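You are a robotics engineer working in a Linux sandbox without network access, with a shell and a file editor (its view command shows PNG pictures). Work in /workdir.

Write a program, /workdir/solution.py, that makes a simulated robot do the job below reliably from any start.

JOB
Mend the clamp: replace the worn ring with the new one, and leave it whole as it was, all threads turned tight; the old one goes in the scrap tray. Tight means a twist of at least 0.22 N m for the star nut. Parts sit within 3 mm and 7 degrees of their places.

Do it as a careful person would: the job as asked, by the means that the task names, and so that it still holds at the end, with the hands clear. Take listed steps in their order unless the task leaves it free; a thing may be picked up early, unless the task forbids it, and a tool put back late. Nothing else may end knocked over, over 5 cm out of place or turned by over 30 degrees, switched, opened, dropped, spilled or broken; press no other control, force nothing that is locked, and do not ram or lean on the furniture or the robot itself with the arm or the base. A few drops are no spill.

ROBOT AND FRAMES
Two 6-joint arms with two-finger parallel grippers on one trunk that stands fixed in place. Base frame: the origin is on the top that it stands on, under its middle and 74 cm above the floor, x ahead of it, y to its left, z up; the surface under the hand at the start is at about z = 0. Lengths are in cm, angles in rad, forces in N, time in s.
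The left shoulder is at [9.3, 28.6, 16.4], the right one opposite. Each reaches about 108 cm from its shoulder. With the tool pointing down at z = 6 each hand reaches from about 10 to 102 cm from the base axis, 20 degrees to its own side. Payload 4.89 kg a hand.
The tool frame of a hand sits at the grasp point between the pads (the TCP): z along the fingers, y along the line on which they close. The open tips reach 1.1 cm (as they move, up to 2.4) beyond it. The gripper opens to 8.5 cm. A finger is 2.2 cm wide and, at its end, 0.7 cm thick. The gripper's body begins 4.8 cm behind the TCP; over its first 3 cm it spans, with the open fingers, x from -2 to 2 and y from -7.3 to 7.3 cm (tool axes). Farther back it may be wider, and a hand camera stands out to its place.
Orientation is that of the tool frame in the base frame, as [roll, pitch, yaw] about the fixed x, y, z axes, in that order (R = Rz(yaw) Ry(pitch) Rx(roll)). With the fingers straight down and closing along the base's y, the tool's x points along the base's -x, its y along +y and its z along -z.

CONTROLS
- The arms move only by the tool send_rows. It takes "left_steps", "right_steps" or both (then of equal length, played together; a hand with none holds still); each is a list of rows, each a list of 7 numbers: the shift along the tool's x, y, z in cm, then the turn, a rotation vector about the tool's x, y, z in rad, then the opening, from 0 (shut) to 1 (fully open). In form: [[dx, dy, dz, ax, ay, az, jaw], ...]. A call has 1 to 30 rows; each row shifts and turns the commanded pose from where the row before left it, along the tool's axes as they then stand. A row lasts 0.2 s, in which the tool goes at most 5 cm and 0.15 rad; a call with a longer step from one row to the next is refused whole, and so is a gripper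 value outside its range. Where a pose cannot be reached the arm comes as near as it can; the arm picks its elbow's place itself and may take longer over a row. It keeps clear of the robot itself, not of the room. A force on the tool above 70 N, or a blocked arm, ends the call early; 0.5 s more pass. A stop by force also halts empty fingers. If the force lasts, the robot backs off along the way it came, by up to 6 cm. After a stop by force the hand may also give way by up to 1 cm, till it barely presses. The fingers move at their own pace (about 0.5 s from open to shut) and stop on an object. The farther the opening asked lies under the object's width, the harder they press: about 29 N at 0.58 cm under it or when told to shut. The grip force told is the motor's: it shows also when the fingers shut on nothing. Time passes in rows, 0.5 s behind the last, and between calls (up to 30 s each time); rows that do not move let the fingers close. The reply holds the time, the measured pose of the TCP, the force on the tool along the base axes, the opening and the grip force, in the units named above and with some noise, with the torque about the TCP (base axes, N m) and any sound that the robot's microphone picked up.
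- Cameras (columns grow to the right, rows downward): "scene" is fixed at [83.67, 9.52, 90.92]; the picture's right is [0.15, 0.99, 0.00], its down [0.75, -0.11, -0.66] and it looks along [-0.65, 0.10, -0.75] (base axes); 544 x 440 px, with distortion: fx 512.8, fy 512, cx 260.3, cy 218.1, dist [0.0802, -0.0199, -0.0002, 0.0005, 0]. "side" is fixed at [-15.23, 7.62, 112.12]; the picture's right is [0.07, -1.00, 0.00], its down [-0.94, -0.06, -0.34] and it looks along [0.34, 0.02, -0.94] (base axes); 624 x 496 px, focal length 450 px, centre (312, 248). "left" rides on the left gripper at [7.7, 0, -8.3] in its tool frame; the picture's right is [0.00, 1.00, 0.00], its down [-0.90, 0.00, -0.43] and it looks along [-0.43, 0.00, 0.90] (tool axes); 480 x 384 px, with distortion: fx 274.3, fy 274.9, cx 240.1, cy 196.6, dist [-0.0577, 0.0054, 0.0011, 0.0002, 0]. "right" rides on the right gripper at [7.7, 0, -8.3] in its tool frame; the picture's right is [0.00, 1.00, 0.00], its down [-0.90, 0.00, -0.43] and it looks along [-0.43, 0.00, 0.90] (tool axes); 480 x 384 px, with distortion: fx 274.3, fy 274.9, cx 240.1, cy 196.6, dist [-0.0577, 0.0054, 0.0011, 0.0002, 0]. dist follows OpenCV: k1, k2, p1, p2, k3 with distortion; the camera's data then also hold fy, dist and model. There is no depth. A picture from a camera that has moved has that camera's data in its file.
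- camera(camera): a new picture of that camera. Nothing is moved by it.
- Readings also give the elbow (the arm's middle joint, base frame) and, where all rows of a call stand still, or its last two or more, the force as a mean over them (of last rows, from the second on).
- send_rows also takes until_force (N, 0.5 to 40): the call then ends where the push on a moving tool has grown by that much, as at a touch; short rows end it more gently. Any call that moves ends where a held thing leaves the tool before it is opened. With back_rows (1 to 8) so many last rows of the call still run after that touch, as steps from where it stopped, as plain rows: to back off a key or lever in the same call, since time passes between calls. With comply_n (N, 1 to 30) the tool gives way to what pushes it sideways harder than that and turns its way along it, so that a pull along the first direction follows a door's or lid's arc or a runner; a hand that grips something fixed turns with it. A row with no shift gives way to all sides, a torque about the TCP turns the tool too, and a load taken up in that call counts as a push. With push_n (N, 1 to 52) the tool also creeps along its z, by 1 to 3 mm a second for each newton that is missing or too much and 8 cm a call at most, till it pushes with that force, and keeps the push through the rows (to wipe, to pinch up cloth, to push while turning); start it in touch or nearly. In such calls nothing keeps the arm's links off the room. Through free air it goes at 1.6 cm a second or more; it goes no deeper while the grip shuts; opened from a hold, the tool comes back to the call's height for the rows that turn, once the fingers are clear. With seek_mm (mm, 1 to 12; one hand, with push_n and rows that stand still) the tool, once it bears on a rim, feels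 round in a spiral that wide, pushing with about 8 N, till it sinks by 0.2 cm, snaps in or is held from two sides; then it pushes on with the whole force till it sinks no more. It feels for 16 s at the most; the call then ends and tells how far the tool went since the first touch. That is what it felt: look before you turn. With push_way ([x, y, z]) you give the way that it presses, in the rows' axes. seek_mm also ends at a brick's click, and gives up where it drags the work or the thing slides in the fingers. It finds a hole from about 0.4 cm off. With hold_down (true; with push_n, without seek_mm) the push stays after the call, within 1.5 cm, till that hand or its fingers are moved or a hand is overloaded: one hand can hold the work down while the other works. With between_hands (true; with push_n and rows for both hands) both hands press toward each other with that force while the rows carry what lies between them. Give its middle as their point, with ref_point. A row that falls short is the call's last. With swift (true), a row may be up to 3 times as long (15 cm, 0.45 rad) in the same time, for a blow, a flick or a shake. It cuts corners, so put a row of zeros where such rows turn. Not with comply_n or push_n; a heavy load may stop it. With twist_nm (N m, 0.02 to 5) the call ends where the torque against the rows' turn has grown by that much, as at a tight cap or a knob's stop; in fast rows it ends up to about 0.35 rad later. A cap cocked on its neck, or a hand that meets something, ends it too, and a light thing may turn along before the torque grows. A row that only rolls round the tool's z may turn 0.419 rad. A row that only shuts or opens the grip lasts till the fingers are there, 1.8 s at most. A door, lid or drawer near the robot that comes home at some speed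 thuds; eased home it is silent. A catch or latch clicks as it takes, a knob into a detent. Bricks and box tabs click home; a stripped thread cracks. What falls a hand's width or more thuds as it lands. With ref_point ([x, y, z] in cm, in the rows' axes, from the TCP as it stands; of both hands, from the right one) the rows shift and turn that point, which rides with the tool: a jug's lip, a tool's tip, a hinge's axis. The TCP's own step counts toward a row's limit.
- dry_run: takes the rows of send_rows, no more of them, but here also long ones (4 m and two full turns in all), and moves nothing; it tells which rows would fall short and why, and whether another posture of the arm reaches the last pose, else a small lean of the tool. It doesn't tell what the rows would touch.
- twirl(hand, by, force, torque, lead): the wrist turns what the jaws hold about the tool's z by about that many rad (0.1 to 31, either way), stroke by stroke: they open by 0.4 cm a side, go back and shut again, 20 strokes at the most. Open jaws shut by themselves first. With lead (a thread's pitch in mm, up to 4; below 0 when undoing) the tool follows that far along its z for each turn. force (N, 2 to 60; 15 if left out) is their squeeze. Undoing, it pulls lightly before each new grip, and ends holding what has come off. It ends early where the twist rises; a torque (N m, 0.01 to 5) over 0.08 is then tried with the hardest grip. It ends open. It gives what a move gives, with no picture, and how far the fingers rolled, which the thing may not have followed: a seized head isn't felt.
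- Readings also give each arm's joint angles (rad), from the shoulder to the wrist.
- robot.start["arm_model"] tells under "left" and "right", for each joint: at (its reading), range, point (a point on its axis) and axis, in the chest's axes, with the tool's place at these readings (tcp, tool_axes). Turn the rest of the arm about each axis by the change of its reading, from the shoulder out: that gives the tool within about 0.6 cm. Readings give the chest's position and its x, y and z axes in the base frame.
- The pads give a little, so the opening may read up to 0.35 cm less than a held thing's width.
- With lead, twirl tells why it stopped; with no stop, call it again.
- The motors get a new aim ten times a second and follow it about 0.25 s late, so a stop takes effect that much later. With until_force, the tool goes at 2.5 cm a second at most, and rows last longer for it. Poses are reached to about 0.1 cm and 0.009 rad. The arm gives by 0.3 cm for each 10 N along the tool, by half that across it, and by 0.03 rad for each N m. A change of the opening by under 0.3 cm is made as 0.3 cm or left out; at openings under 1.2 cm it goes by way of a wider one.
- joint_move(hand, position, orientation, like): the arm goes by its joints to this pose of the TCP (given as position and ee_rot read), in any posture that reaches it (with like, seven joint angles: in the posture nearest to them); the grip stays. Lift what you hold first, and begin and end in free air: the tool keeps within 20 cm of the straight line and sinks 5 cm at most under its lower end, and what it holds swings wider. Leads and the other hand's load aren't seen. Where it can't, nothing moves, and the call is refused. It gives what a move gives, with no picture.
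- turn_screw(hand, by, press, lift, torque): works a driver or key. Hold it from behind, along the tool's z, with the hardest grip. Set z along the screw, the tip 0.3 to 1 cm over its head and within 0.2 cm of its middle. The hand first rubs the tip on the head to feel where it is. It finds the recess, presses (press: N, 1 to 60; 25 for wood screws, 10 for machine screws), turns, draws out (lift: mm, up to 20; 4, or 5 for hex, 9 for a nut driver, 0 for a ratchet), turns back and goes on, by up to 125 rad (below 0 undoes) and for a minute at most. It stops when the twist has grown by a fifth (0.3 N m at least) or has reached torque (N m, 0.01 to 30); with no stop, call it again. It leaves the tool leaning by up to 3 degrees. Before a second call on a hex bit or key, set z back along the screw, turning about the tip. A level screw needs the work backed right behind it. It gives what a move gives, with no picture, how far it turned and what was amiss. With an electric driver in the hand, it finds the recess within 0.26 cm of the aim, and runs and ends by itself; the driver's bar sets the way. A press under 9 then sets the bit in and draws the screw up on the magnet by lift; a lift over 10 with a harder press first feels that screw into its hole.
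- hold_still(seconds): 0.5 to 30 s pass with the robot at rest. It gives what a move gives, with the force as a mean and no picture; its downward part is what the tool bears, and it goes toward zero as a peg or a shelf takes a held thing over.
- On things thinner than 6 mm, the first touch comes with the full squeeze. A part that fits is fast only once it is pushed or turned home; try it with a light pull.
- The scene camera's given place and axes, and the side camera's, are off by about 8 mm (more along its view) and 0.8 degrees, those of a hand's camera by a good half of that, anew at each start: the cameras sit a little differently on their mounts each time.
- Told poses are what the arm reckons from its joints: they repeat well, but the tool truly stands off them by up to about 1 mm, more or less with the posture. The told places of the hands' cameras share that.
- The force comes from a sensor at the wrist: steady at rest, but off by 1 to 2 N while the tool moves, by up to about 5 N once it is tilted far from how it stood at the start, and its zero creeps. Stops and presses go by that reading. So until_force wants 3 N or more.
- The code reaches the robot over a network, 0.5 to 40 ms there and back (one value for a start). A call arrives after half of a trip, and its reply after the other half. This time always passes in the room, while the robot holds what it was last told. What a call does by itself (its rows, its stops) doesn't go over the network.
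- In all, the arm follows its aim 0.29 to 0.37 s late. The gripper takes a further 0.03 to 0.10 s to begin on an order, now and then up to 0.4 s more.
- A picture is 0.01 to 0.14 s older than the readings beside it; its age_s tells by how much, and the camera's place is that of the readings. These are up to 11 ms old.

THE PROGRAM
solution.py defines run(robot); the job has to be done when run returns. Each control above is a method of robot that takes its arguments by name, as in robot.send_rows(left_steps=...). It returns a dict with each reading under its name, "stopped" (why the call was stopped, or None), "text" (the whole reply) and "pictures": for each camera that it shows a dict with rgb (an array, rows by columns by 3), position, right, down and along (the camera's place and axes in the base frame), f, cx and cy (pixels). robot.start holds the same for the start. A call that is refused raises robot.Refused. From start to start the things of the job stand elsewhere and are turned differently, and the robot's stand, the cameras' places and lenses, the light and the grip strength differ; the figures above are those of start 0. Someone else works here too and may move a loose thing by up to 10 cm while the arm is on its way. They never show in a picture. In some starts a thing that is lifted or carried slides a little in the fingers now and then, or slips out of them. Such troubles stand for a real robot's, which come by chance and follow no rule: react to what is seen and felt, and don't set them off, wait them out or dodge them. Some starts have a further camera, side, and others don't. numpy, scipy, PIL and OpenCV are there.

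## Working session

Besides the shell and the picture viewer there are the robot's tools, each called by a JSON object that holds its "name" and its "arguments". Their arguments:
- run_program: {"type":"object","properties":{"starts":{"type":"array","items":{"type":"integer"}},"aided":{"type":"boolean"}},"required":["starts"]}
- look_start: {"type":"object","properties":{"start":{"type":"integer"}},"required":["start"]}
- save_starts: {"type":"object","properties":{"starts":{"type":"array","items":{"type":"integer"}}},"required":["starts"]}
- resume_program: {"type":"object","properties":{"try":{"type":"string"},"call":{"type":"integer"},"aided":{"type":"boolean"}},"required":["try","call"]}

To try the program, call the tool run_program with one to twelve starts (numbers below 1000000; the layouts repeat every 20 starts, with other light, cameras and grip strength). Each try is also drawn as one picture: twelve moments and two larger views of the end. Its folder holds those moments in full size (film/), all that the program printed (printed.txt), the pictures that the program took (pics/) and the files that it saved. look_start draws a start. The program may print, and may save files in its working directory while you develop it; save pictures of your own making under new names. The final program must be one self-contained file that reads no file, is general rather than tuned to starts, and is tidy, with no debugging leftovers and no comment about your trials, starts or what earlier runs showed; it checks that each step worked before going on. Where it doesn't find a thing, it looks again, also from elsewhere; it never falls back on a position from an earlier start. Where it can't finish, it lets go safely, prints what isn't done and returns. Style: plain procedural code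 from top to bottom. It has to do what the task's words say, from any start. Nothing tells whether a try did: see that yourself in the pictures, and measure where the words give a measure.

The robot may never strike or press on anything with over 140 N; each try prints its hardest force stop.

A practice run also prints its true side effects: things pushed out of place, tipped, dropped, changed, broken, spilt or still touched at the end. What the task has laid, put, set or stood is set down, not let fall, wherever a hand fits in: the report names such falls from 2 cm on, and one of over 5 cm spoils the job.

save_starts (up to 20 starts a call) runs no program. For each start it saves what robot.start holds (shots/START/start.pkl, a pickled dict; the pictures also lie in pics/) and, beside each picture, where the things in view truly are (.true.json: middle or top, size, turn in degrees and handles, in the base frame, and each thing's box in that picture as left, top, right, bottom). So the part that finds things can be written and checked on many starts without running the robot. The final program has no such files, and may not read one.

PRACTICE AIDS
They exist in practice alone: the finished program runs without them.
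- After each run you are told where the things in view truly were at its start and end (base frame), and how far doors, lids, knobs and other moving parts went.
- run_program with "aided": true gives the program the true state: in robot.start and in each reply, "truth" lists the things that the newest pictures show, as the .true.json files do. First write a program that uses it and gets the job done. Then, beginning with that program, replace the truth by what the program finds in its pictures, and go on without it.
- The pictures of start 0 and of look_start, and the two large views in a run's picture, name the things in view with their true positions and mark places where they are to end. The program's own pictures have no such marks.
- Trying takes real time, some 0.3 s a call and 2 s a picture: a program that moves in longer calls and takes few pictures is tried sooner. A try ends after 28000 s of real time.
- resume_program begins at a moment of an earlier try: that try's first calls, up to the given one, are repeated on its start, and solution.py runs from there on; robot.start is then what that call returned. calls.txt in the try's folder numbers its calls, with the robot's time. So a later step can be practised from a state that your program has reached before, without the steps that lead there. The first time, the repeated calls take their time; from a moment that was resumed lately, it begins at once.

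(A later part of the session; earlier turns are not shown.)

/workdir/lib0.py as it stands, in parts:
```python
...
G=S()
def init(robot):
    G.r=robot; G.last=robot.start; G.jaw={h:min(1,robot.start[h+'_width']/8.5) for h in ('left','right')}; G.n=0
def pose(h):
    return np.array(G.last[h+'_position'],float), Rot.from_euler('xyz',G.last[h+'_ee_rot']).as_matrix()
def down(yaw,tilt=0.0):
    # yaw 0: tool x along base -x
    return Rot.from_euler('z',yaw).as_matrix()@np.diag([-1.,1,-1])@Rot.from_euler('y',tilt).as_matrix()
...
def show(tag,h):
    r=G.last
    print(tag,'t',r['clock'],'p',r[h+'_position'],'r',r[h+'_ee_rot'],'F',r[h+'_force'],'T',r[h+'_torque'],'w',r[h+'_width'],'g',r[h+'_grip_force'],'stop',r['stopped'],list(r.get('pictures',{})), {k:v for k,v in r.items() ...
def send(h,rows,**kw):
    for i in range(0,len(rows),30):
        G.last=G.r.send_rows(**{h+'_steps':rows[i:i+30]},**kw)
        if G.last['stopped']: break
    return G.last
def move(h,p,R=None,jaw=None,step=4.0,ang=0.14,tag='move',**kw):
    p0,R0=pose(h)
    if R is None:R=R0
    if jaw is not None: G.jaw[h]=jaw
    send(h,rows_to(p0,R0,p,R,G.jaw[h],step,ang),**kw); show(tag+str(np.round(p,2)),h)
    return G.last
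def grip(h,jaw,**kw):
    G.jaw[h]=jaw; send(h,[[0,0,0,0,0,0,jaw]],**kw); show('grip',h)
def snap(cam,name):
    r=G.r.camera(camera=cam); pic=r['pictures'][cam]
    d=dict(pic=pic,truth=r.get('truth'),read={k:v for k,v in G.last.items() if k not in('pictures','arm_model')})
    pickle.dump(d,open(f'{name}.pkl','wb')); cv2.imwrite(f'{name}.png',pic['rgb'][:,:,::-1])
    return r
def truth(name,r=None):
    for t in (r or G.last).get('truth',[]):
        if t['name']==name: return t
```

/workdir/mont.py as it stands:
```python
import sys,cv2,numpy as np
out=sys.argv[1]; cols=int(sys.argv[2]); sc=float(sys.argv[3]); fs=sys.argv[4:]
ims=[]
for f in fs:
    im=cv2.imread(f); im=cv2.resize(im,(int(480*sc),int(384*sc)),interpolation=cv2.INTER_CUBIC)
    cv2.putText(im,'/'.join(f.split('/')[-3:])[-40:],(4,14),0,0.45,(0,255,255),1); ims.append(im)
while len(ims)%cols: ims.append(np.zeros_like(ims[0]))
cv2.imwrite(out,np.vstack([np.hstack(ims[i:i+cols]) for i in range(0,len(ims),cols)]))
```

View /workdir/v/a.png

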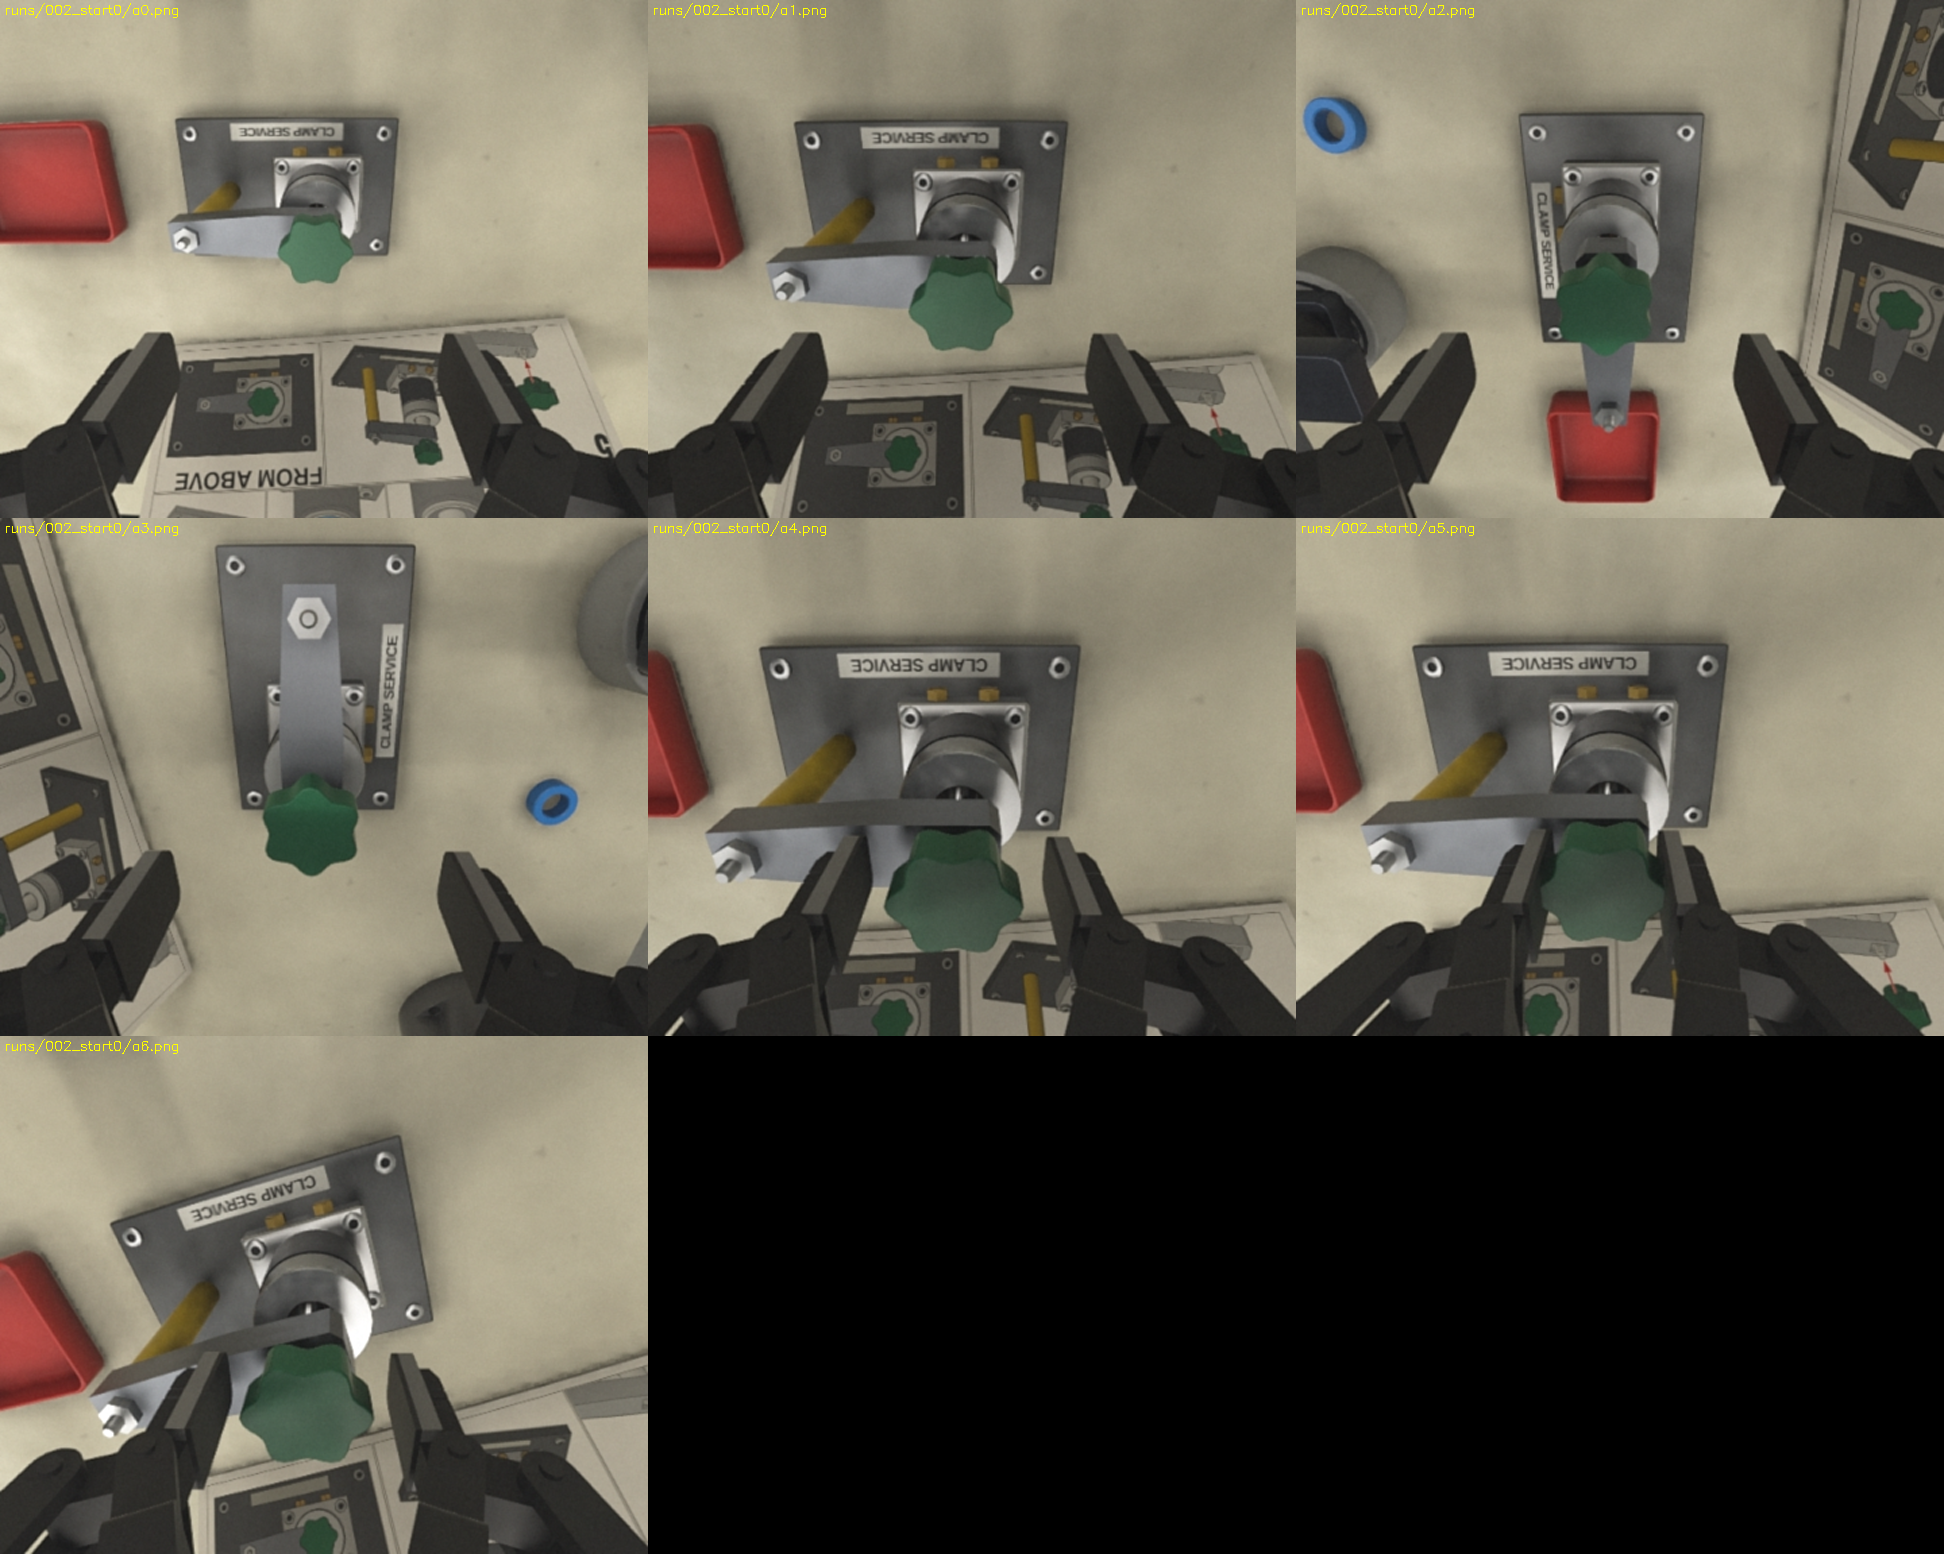

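```bash
cd /workdir; cat > exp.py <<'E'
def run(robot):
    init(robot); h='left'
    G.last=robot.hold_still(seconds=0.5); G.jaw[h]=5.4/8.5
    c=np.array([22.5,8.0,0])
    move(h,c+[0,0,17.0],down(0),step=1)
    for i in range(3):
        send(h,[[0,0,0,0,0,0,G.jaw[h]]]*2); show('zero',h)
    G.last=robot.hold_still(seconds=1); show('hold',h)
    for i in range(5):
        send(h,[[0.02,0,0,0,0,0,G.jaw[h]]]); show('x+.02',h)
    for i in range(5):
        send(h,[[-0.05,0,0,0,0,0,G.jaw[h]]]); show('x-.05',h)
    for i in range(3):
        move(h,c+[0,0,17.0],down(0),step=1)
    move(h,c+[0,0,15.0],down(0),step=1)
    for i in range(3):
        G.last=robot.twirl(hand=h,by=-12.0,force=20,lead=-1.25); show('twirl',h); print(G.last['text'].split('chest axes')[1]); r=snap(h,f'b{i}'); print(truth('star nut',r))
        if G.last['left_grip_force']>3: break
E
cat lib0.py exp.py > solution.py
```

```text
(no output)
```

{"name": "resume_program", "arguments": {"try": "runs/002_start0", "call": 16, "aided": true}}

```text
start 0: the program ran to its end; ended at 245 s after 26 calls; force stops 0; side effects: swing nut is still touched; picture: runs/003_start0/film.png
truly, at the start (base frame, cm): new ring middle [3.7, 14.0, 0.7], turned -11.0 degrees; clamp arm middle [22.5, 4.4, 11.9], turned -90.0 degrees; chip guard middle [22.5, 8.0, 8.0], turned -90.0 degrees; star nut middle [22.5, 8.0, 13.4], turned -90.0 degrees; swing scrap top [21.5, -16.0, 0.4], turned -90.0 degrees; leaflet middle [47.1, 13.9, 13.3], turned -85.0 degrees; leaflet middle [85.1, 7.0, 13.3], turned 90.0 degrees
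truly, at the end (base frame, cm): new ring middle [3.7, 14.0, 0.7], turned -11.0 degrees; clamp arm middle [22.5, 4.4, 11.9], turned -90.0 degrees; chip guard middle [22.5, 8.0, 8.0], turned -90.0 degrees; star nut middle [22.5, 8.0, 14.7], turned 1.0 degrees; swing scrap top [21.5, -16.0, 0.4], turned -90.0 degrees; leaflet middle [47.1, 13.9, 13.3], turned -85.0 degrees; scrap tray middle [21.5, -16.0, 1.5], turned -90.0 degrees; leaflet middle [85.1, 7.0, 13.3], turned 90.0 degrees
 stop None [] {}
x-.05 t 69.5 p [22.37, 7.97, 16.97] r [3.14, -0.002, -3.142] F [0.1, 0.0, -0.4] T [0.02, 0.02, 0.0] w 5.44 g 0.0 stop None [] {}
x-.05 t 70.3 p [22.5, 8.02, 16.96] r [3.14, -0.002, -3.142] F [0.1, -0.1, -0.5] T [0.02, 0.01, 0.0] w 5.44 g 0.1 stop None [] {}
x-.05 t 71.2 p [22.5, 8.02, 16.96] r [3.14, -0.002, 3.14] F [-0.3, -0.4, -1.1] T [0.06, -0.04, 0.01] w 5.44 g 0.0 stop None [] {}
x-.05 t 72.0 p [22.61, 8.01, 16.97] r [3.14, -0.002, -3.142] F [0.2, 0.3, -0.8] T [-0.04, 0.04, 0.01] w 5.44 g 0.1 stop None [] {}
x-.05 t 72.8 p [22.6, 8.01, 16.97] r [3.14, -0.002, 3.14] F [0.1, 0.0, -0.9] T [0.01, 0.03, -0.01] w 5.44 g 0.0 stop None [] {}
move[22.5  8.  17. ] t 73.6 p [22.58, 8.03, 17.09] r [3.14, -0.002, 3.14] F [-0.3, 0.4, -0.4] T [-0.06, -0.03, -0.01] w 5.44 g 0.0 stop None [] {}
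move[22.5  8.  17. ] t 74.4 p [22.47, 7.93, 16.98] r [3.14, -0.002, 3.14] F [-0.3, 0.1, 0.2] T [0.0, -0.03, 0.0] w 5.44 g 0.1 stop None [] {}
move[22.5  8.  17. ] t 75.2 p [22.46, 8.02, 16.95] r [-3.133, 0.005, -3.133] F [-0.1, 0.7, -0.8] T [-0.1, -0.01, -0.01] w 5.44 g 0.0 stop None [] {}
move[22.5  8.  15. ] t 76.3 p [22.5, 8.02, 15.0] r [3.138, -0.002, 3.138] F [-0.9, 0.2, -0.2] T [-0.01, -0.13, 0.03] w 5.44 g 0.1 stop None [] {}
twirl t 140.4 p [22.44, 8.02, 15.28] r [3.129, -0.01, 2.564] F [-0.1, 0.2, 0.0] T [-0.02, 0.0, 0.0] w 5.36 g 0.1 stop None [] {'fingers rolled': -12.008, 'strokes': 6}
: [[1.0, 0.0, 0.0], [0.0, 1.0, 0.0], [0.0, 0.0, 1.0]]
fingers rolled: -12.008
strokes: 6
{'name': 'star nut', 'centre': [22.5, 8.0, 13.8], 'size': [3.7, 3.7, 2.4], 'yaw': -138.0, 'tilt': 0, 'foot_top_z': [12.6, 15.0]}
twirl t 206.7 p [22.48, 7.99, 15.52] r [3.122, -0.023, 1.993] F [0.6, 0.4, -0.9] T [-0.04, 0.08, 0.0] w 5.36 g 0.0 stop None [] {'fingers rolled': -12.008, 'strokes': 6}
: [[1.0, 0.0, 0.0], [0.0, 1.0, 0.0], [0.0, 0.0, 1.0]]
fingers rolled: -12.008
strokes: 6
{'name': 'star nut', 'centre': [22.5, 8.0, 14.0], 'size': [3.7, 3.7, 2.4], 'yaw': -171.0, 'tilt': 0, 'foot_top_z': [12.8, 15.2]}
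twirl t 245.0 p [22.44, 8.01, 16.26] r [-3.128, 0.021, -1.316] F [0.4, 0.3, -1.0] T [-0.04, 0.08, -0.01] w 3.6 g 28.5 stop it has come off its thread and is still held [] {'fingers rolled': -9.25, 'strokes': 4}
: [[1.0, 0.0, 0.0], [0.0, 1.0, 0.0], [0.0, 0.0, 1.0]]
fingers rolled: -9.25
strokes: 4
stopped: it has come off its thread and is still held
{'name': 'star nut', 'centre': [22.5, 8.0, 14.7], 'size': [3.7, 3.7, 2.4], 'yaw': 1.0, 'tilt': 2, 'foot_top_z': [13.4, 16.0]}
```

```bash
cd /workdir; d=$(ls -d runs/* | tail -1); echo $d; cat $d/printed.txt | cut -c1-260
```

```text
runs/003_start0
move[22.5  8.  17. ] t 60.1 p [22.49, 8.03, 17.0] r [3.138, -0.004, -3.142] F [0.5, 0.7, 0.4] T [-0.09, 0.08, -0.01] w 5.44 g 0.2 stop None [] {}
zero t 61.1 p [22.48, 8.03, 16.99] r [3.14, -0.002, -3.142] F [0.4, 0.5, 0.1] T [-0.06, 0.06, -0.01] w 5.44 g 0.0 stop None [] {}
zero t 62.1 p [22.48, 8.03, 16.99] r [3.14, -0.002, -3.142] F [0.7, 0.9, 0.3] T [-0.13, 0.11, 0.0] w 5.44 g 0.1 stop None [] {}
zero t 63.1 p [22.48, 8.03, 16.99] r [3.14, -0.002, -3.142] F [0.4, 1.1, 0.3] T [-0.16, 0.06, 0.0] w 5.44 g 0.0 stop None [] {}
hold t 64.6 p [22.48, 8.03, 16.99] r [3.14, -0.002, -3.142] F [0.5, 0.7, 0.5] T [-0.09, 0.08, -0.01] w 5.44 g 0.0 stop None [] {}
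x+.02 t 65.4 p [22.48, 8.03, 16.99] r [3.14, -0.002, -3.142] F [0.4, 0.8, 0.1] T [-0.1, 0.07, 0.0] w 5.44 g 0.1 stop None [] {}
x+.02 t 66.3 p [22.48, 8.03, 16.99] r [3.14, -0.002, 3.14] F [0.4, 0.7, 0.2] T [-0.09, 0.07, 0.0] w 5.44 g 0.1 stop None [] {}
x+.02 t 67.1 p [22.48, 8.03, 16.99] r [3.14, -0.002, -3.142] F [0.6, 0.9, 0.5] T [-0.12, 0.08, 0.0] w 5.44 g 0.0 stop None [] {}
x+.02 t 67.9 p [22.37, 7.96, 16.97] r [3.14, -0.002, 3.14] F [0.1, 0.0, 0.3] T [0.01, 0.02, -0.01] w 5.44 g 0.0 stop None [] {}
x+.02 t 68.7 p [22.37, 7.97, 16.97] r [3.14, -0.002, -3.142] F [0.2, -0.2, 0.1] T [0.04, 0.03, -0.01] w 5.44 g 0.1 stop None [] {}
x-.05 t 69.5 p [22.37, 7.97, 16.97] r [3.14, -0.002, -3.142] F [0.1, 0.0, -0.4] T [0.02, 0.02, 0.0] w 5.44 g 0.0 stop None [] {}
x-.05 t 70.3 p [22.5, 8.02, 16.96] r [3.14, -0.002, -3.142] F [0.1, -0.1, -0.5] T [0.02, 0.01, 0.0] w 5.44 g 0.1 stop None [] {}
x-.05 t 71.2 p [22.5, 8.02, 16.96] r [3.14, -0.002, 3.14] F [-0.3, -0.4, -1.1] T [0.06, -0.04, 0.01] w 5.44 g 0.0 stop None [] {}
x-.05 t 72.0 p [22.61, 8.01, 16.97] r [3.14, -0.002, -3.142] F [0.2, 0.3, -0.8] T [-0.04, 0.04, 0.01] w 5.44 g 0.1 stop None [] {}
x-.05 t 72.8 p [22.6, 8.01, 16.97] r [3.14, -0.002, 3.14] F [0.1, 0.0, -0.9] T [0.01, 0.03, -0.01] w 5.44 g 0.0 stop None [] {}
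move[22.5  8.  17. ] t 73.6 p [22.58, 8.03, 17.09] r [3.14, -0.002, 3.14] F [-0.3, 0.4, -0.4] T [-0.06, -0.03, -0.01] w 5.44 g 0.0 stop None [] {}
move[22.5  8.  17. ] t 74.4 p [22.47, 7.93, 16.98] r [3.14, -0.002, 3.14] F [-0.3, 0.1, 0.2] T [0.0, -0.03, 0.0] w 5.44 g 0.1 stop None [] {}
move[22.5  8.  17. ] t 75.2 p [22.46, 8.02, 16.95] r [-3.133, 0.005, -3.133] F [-0.1, 0.7, -0.8] T [-0.1, -0.01, -0.01] w 5.44 g 0.0 stop None [] {}
move[22.5  8.  15. ] t 76.3 p [22.5, 8.02, 15.0] r [3.138, -0.002, 3.138] F [-0.9, 0.2, -0.2] T [-0.01, -0.13, 0.03] w 5.44 g 0.1 stop None [] {}
twirl t 140.4 p [22.44, 8.02, 15.28] r [3.129, -0.01, 2.564] F [-0.1, 0.2, 0.0] T [-0.02, 0.0, 0.0] w 5.36 g 0.1 stop None [] {'fingers rolled': -12.008, 'strokes': 6}
: [[1.0, 0.0, 0.0], [0.0, 1.0, 0.0], [0.0, 0.0, 1.0]]
fingers rolled: -12.008
strokes: 6
{'name': 'star nut', 'centre': [22.5, 8.0, 13.8], 'size': [3.7, 3.7, 2.4], 'yaw': -138.0, 'tilt': 0, 'foot_top_z': [12.6, 15.0]}
twirl t 206.7 p [22.48, 7.99, 15.52] r [3.122, -0.023, 1.993] F [0.6, 0.4, -0.9] T [-0.04, 0.08, 0.0] w 5.36 g 0.0 stop None [] {'fingers rolled': -12.008, 'strokes': 6}
: [[1.0, 0.0, 0.0], [0.0, 1.0, 0.0], [0.0, 0.0, 1.0]]
fingers rolled: -12.008
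strokes: 6
{'name': 'star nut', 'centre': [22.5, 8.0, 14.0], 'size': [3.7, 3.7, 2.4], 'yaw': -171.0, 'tilt': 0, 'foot_top_z': [12.8, 15.2]}
twirl t 245.0 p [22.44, 8.01, 16.26] r [-3.128, 0.021, -1.316] F [0.4, 0.3, -1.0] T [-0.04, 0.08, -0.01] w 3.6 g 28.5 stop it has come off its thread and is still held [] {'fingers rolled': -9.25, 'strokes': 4}
: [[1.0, 0.0, 0.0], [0.0, 1.0, 0.0], [0.0, 0.0, 1.0]]
fingers rolled: -9.25
strokes: 4
stopped: it has come off its thread and is still held
{'name': 'star nut', 'centre': [22.5, 8.0, 14.7], 'size': [3.7, 3.7, 2.4], 'yaw': 1.0, 'tilt': 2, 'foot_top_z': [13.4, 16.0]}
```

```bash
cd /workdir; python3 - <<'E'
s=open('lib0.py').read()
s=s.replace("; G.n=0","; G.n=0; G.cmd={}")
s=s.replace('''        G.last=G.r.send_rows(**{h+'_steps':rows[i:i+30]},**kw)
        if G.last['stopped']: break''','''        p,R=G.cmd.get(h) or pose(h)
        for r in rows[i:i+30]:
            p=p+R@np.array(r[:3]); R=R@Rot.from_rotvec(r[3:6]).as_matrix()
        G.last=G.r.send_rows(**{h+'_steps':rows[i:i+30]},**kw)
        G.cmd[h]=(p,R)
        if G.last['stopped'] or 'push_n' in kw or 'comply_n' in kw: G.cmd[h]=None
        if G.last['stopped']: break''')
s=s.replace("    p0,R0=pose(h)\n","    p0,R0=G.cmd.get(h) or pose(h)\n")
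s+='''
def tr(*names):
    for n in names: print('   ',truth(n))
def rel(h,d,**kw):
    p0,R0=G.cmd.get(h) or pose(h)
    return move(h,p0+np.array(d,float),**kw)
'''
open('lib0.py','w').write(s)
E
cat > exp.py <<'E'
def run(robot):
    init(robot); h='left'
    G.last=robot.hold_still(seconds=0.5); G.jaw[h]=0.0
    c=np.array([22.5,8.0,0])
    snap(h,'c0')
    rel(h,[0,0,4],step=1); move(h,c+[0,0,21],down(0)); r=snap(h,'c1'); print(truth('star nut',r))
    move(h,c+[0,18,21],down(0))
    move(h,c+[0,18,5],down(0)); snap(h,'c2')
    move(h,c+[0,18,1.5],down(0),step=0.3,until_force=4); tr('star nut')
    grip(h,0.6); tr('star nut')
    rel(h,[0,0,5]); r=snap(h,'c3'); print(truth('star nut',r))
    move(h,c+[0,18,18],down(0))
    move(h,c+[0,0,16],down(0),jaw=1); snap(h,'c4')
    move(h,c+[0,0,16],down(-math.pi/2)); snap(h,'c5')
    move(h,c+[0,-2.5,16],down(-math.pi/2),jaw=0.55)
    move(h,c+[0,-2.5,12.7],down(-math.pi/2),step=1,until_force=5); snap(h,'c6')
    grip(h,0); snap(h,'c7')
    for i in range(4):
        rel(h,[0,0,0.5],step=0.25); tr('clamp arm')
    rel(h,[0,0,3],step=1);  r=snap(h,'c8'); print(truth('clamp arm',r))
E
cat lib0.py exp.py > solution.py; tail -3 runs/003_start0/calls.txt
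```

```text
40 206.7 s camera
41 245.0 s twirl
42 245.0 s camera
```

{"name": "resume_program", "arguments": {"try": "runs/003_start0", "call": 41, "aided": true}}

```text
start 0: the program ran to its end; ended at 275 s after 28 calls; force stops 0; side effects: none; picture: runs/004_start0/film.png
truly, at the start (base frame, cm): new ring middle [3.7, 14.0, 0.7], turned -11.0 degrees; clamp arm middle [22.5, 4.4, 11.9], turned -90.0 degrees; chip guard middle [22.5, 8.0, 8.0], turned -90.0 degrees; star nut middle [22.5, 8.0, 13.4], turned -90.0 degrees; swing scrap top [21.5, -16.0, 0.4], turned -90.0 degrees; leaflet middle [47.1, 13.9, 13.3], turned -85.0 degrees; leaflet middle [85.1, 7.0, 13.3], turned 90.0 degrees
truly, at the end (base frame, cm): new ring middle [3.7, 14.0, 0.7], turned -11.0 degrees; clamp arm middle [22.5, 4.4, 11.9], turned -90.0 degrees; chip guard middle [22.5, 8.0, 8.0], turned -90.0 degrees; star nut middle [22.5, 26.0, 1.2], turned -105.0 degrees; swing scrap top [21.5, -16.0, 0.4], turned -90.0 degrees; leaflet middle [47.1, 13.9, 13.3], turned -85.0 degrees; scrap tray middle [21.5, -16.0, 1.5], turned -90.0 degrees; leaflet middle [85.1, 7.0, 13.3], turned 90.0 degrees
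 26.   6.5] t 259.0 p [22.41, 25.96, 9.84] r [3.14, -0.002, 3.137] F [-0.2, 0.4, -0.6] T [-0.05, 0.01, -0.02] w 5.08 g 0.0 stop None [] {}
{'name': 'star nut', 'centre': [22.5, 26.0, 1.2], 'size': [3.7, 3.7, 2.4], 'yaw': -105.0, 'tilt': 0, 'foot_top_z': [0.0, 2.4]}
move[22.5 26.  18. ] t 260.3 p [22.42, 25.96, 21.3] r [3.14, 0.0, 3.136] F [0.4, -0.6, -0.3] T [0.1, 0.06, -0.01] w 5.08 g 0.0 stop None [] {}
move[22.5  8.  16. ] t 262.1 p [22.39, 7.99, 19.3] r [3.138, 0.0, 3.136] F [0.0, 0.9, 0.2] T [-0.14, 0.03, 0.0] w 8.52 g 0.0 stop None [] {}
move[22.5  8.  16. ] t 265.1 p [22.4, 7.99, 19.35] r [-3.14, 0.0, 1.571] F [0.5, 0.0, -0.2] T [0.02, 0.1, 0.02] w 8.52 g 0.0 stop None [] {}
move[22.5  5.5 16. ] t 266.6 p [22.43, 5.46, 19.33] r [-3.14, 0.0, 1.571] F [0.2, 0.3, -1.0] T [-0.04, 0.04, 0.0] w 4.72 g 0.0 stop None [] {}
move[22.5  5.5 12.7] t 268.5 p [22.4, 5.46, 16.06] r [-3.14, 0.0, 1.571] F [0.1, -0.5, -0.5] T [0.09, 0.03, 0.0] w 4.72 g 0.1 stop None [] {}
grip t 269.7 p [22.4, 5.46, 16.06] r [-3.14, 0.0, 1.571] F [0.0, -0.1, -0.5] T [0.02, 0.0, 0.0] w 0.0 g 23.6 stop None [] {}
move[22.5  5.5 13.2] t 270.8 p [22.4, 5.47, 16.58] r [-3.14, 0.002, 1.571] F [0.4, -0.5, -0.1] T [0.07, 0.06, -0.02] w 0.0 g 23.1 stop None [] {}
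    {'name': 'clamp arm', 'centre': [22.5, 4.4, 11.9], 'size': [10.1, 2.6, 3.0], 'yaw': -90.0, 'tilt': 1, 'foot_top_z': [10.3, 13.4]}
move[22.5  5.5 13.7] t 271.8 p [22.38, 5.46, 17.07] r [-3.14, 0.0, 1.571] F [-0.2, 0.1, -1.0] T [-0.02, -0.03, 0.0] w 0.0 g 23.7 stop None [] {}
    {'name': 'clamp arm', 'centre': [22.5, 4.4, 11.9], 'size': [10.1, 2.6, 3.0], 'yaw': -90.0, 'tilt': 1, 'foot_top_z': [10.3, 13.4]}
move[22.5  5.5 14.2] t 272.8 p [22.38, 5.49, 17.57] r [-3.14, 0.002, 1.571] F [0.5, -0.1, -0.4] T [0.02, 0.08, -0.01] w 0.0 g 24.0 stop None [] {}
    {'name': 'clamp arm', 'centre': [22.5, 4.4, 11.9], 'size': [10.1, 2.6, 3.0], 'yaw': -90.0, 'tilt': 1, 'foot_top_z': [10.3, 13.4]}
move[22.5  5.5 14.7] t 273.8 p [22.39, 5.46, 18.08] r [-3.14, 0.0, 1.571] F [-0.3, -0.1, -0.6] T [0.02, -0.03, -0.02] w 0.0 g 23.8 stop None [] {}
    {'name': 'clamp arm', 'centre': [22.5, 4.4, 11.9], 'size': [10.1, 2.6, 3.0], 'yaw': -90.0, 'tilt': 1, 'foot_top_z': [10.3, 13.4]}
move[22.5  5.5 17.7] t 275.1 p [22.42, 5.48, 21.08] r [-3.14, 0.002, 1.571] F [-0.6, 0.5, 0.0] T [-0.08, -0.07, -0.01] w 0.0 g 23.7 stop None [] {}
{'name': 'clamp arm', 'centre': [22.5, 4.4, 11.9], 'size': [10.1, 2.6, 3.0], 'yaw': -90.0, 'tilt': 1, 'foot_top_z': [10.3, 13.4]}
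```

```bash
cd /workdir; d=$(ls -d runs/* | tail -1); echo $d; cat $d/printed.txt | cut -c1-260; python3 mont.py v/a.png 3 1.35 $d/c[0-9].png
```

```text
runs/004_start0
move[22.45  8.02 20.23] t 247.5 p [22.42, 8.01, 20.23] r [-3.128, 0.021, -1.316] F [0.3, 0.8, -0.9] T [-0.09, 0.05, -0.02] w 3.6 g 28.7 stop None [] {}
move[22.5  8.  21. ] t 250.9 p [22.4, 7.96, 21.0] r [3.14, -0.002, -3.14] F [0.4, 0.3, -1.8] T [-0.05, 0.06, 0.0] w 3.6 g 28.6 stop None [] {}
{'name': 'star nut', 'centre': [22.4, 7.9, 19.4], 'size': [3.7, 3.7, 2.4], 'yaw': -104.0, 'tilt': 1, 'foot_top_z': [18.2, 20.7]}
move[22.5 26.  21. ] t 252.5 p [22.45, 25.96, 20.92] r [3.14, -0.002, -3.138] F [0.3, 0.1, -0.4] T [0.0, 0.05, 0.01] w 3.6 g 28.7 stop None [] {}
move[22.5 26.   5. ] t 254.0 p [22.37, 25.96, 4.99] r [3.14, -0.002, -3.138] F [0.0, 0.6, -0.7] T [-0.07, 0.02, 0.01] w 3.6 g 28.5 stop None [] {}
move[22.5 26.   1.5] t 257.0 p [22.45, 25.96, 4.83] r [3.14, -0.002, -3.138] F [0.3, 0.3, -0.8] T [-0.03, 0.06, 0.01] w 3.6 g 28.7 stop None [] {}
    {'name': 'star nut', 'centre': [22.5, 26.0, 3.1], 'size': [3.7, 3.7, 2.4], 'yaw': -105.0, 'tilt': 0, 'foot_top_z': [1.9, 4.3]}
grip t 258.0 p [22.45, 25.96, 4.83] r [3.14, -0.004, 3.137] F [0.4, 0.2, -0.3] T [0.0, 0.06, 0.02] w 5.08 g 0.0 stop None [] {}
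    {'name': 'star nut', 'centre': [22.5, 26.0, 1.2], 'size': [3.7, 3.7, 2.4], 'yaw': -105.0, 'tilt': 0, 'foot_top_z': [0.0, 2.4]}
move[22.5 26.   6.5] t 259.0 p [22.41, 25.96, 9.84] r [3.14, -0.002, 3.137] F [-0.2, 0.4, -0.6] T [-0.05, 0.01, -0.02] w 5.08 g 0.0 stop None [] {}
{'name': 'star nut', 'centre': [22.5, 26.0, 1.2], 'size': [3.7, 3.7, 2.4], 'yaw': -105.0, 'tilt': 0, 'foot_top_z': [0.0, 2.4]}
move[22.5 26.  18. ] t 260.3 p [22.42, 25.96, 21.3] r [3.14, 0.0, 3.136] F [0.4, -0.6, -0.3] T [0.1, 0.06, -0.01] w 5.08 g 0.0 stop None [] {}
move[22.5  8.  16. ] t 262.1 p [22.39, 7.99, 19.3] r [3.138, 0.0, 3.136] F [0.0, 0.9, 0.2] T [-0.14, 0.03, 0.0] w 8.52 g 0.0 stop None [] {}
move[22.5  8.  16. ] t 265.1 p [22.4, 7.99, 19.35] r [-3.14, 0.0, 1.571] F [0.5, 0.0, -0.2] T [0.02, 0.1, 0.02] w 8.52 g 0.0 stop None [] {}
move[22.5  5.5 16. ] t 266.6 p [22.43, 5.46, 19.33] r [-3.14, 0.0, 1.571] F [0.2, 0.3, -1.0] T [-0.04, 0.04, 0.0] w 4.72 g 0.0 stop None [] {}
move[22.5  5.5 12.7] t 268.5 p [22.4, 5.46, 16.06] r [-3.14, 0.0, 1.571] F [0.1, -0.5, -0.5] T [0.09, 0.03, 0.0] w 4.72 g 0.1 stop None [] {}
grip t 269.7 p [22.4, 5.46, 16.06] r [-3.14, 0.0, 1.571] F [0.0, -0.1, -0.5] T [0.02, 0.0, 0.0] w 0.0 g 23.6 stop None [] {}
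move[22.5  5.5 13.2] t 270.8 p [22.4, 5.47, 16.58] r [-3.14, 0.002, 1.571] F [0.4, -0.5, -0.1] T [0.07, 0.06, -0.02] w 0.0 g 23.1 stop None [] {}
    {'name': 'clamp arm', 'centre': [22.5, 4.4, 11.9], 'size': [10.1, 2.6, 3.0], 'yaw': -90.0, 'tilt': 1, 'foot_top_z': [10.3, 13.4]}
move[22.5  5.5 13.7] t 271.8 p [22.38, 5.46, 17.07] r [-3.14, 0.0, 1.571] F [-0.2, 0.1, -1.0] T [-0.02, -0.03, 0.0] w 0.0 g 23.7 stop None [] {}
    {'name': 'clamp arm', 'centre': [22.5, 4.4, 11.9], 'size': [10.1, 2.6, 3.0], 'yaw': -90.0, 'tilt': 1, 'foot_top_z': [10.3, 13.4]}
move[22.5  5.5 14.2] t 272.8 p [22.38, 5.49, 17.57] r [-3.14, 0.002, 1.571] F [0.5, -0.1, -0.4] T [0.02, 0.08, -0.01] w 0.0 g 24.0 stop None [] {}
    {'name': 'clamp arm', 'centre': [22.5, 4.4, 11.9], 'size': [10.1, 2.6, 3.0], 'yaw': -90.0, 'tilt': 1, 'foot_top_z': [10.3, 13.4]}
move[22.5  5.5 14.7] t 273.8 p [22.39, 5.46, 18.08] r [-3.14, 0.0, 1.571] F [-0.3, -0.1, -0.6] T [0.02, -0.03, -0.02] w 0.0 g 23.8 stop None [] {}
    {'name': 'clamp arm', 'centre': [22.5, 4.4, 11.9], 'size': [10.1, 2.6, 3.0], 'yaw': -90.0, 'tilt': 1, 'foot_top_z': [10.3, 13.4]}
move[22.5  5.5 17.7] t 275.1 p [22.42, 5.48, 21.08] r [-3.14, 0.002, 1.571] F [-0.6, 0.5, 0.0] T [-0.08, -0.07, -0.01] w 0.0 g 23.7 stop None [] {}
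{'name': 'clamp arm', 'centre': [22.5, 4.4, 11.9], 'size': [10.1, 2.6, 3.0], 'yaw': -90.0, 'tilt': 1, 'foot_top_z': [10.3, 13.4]}
```

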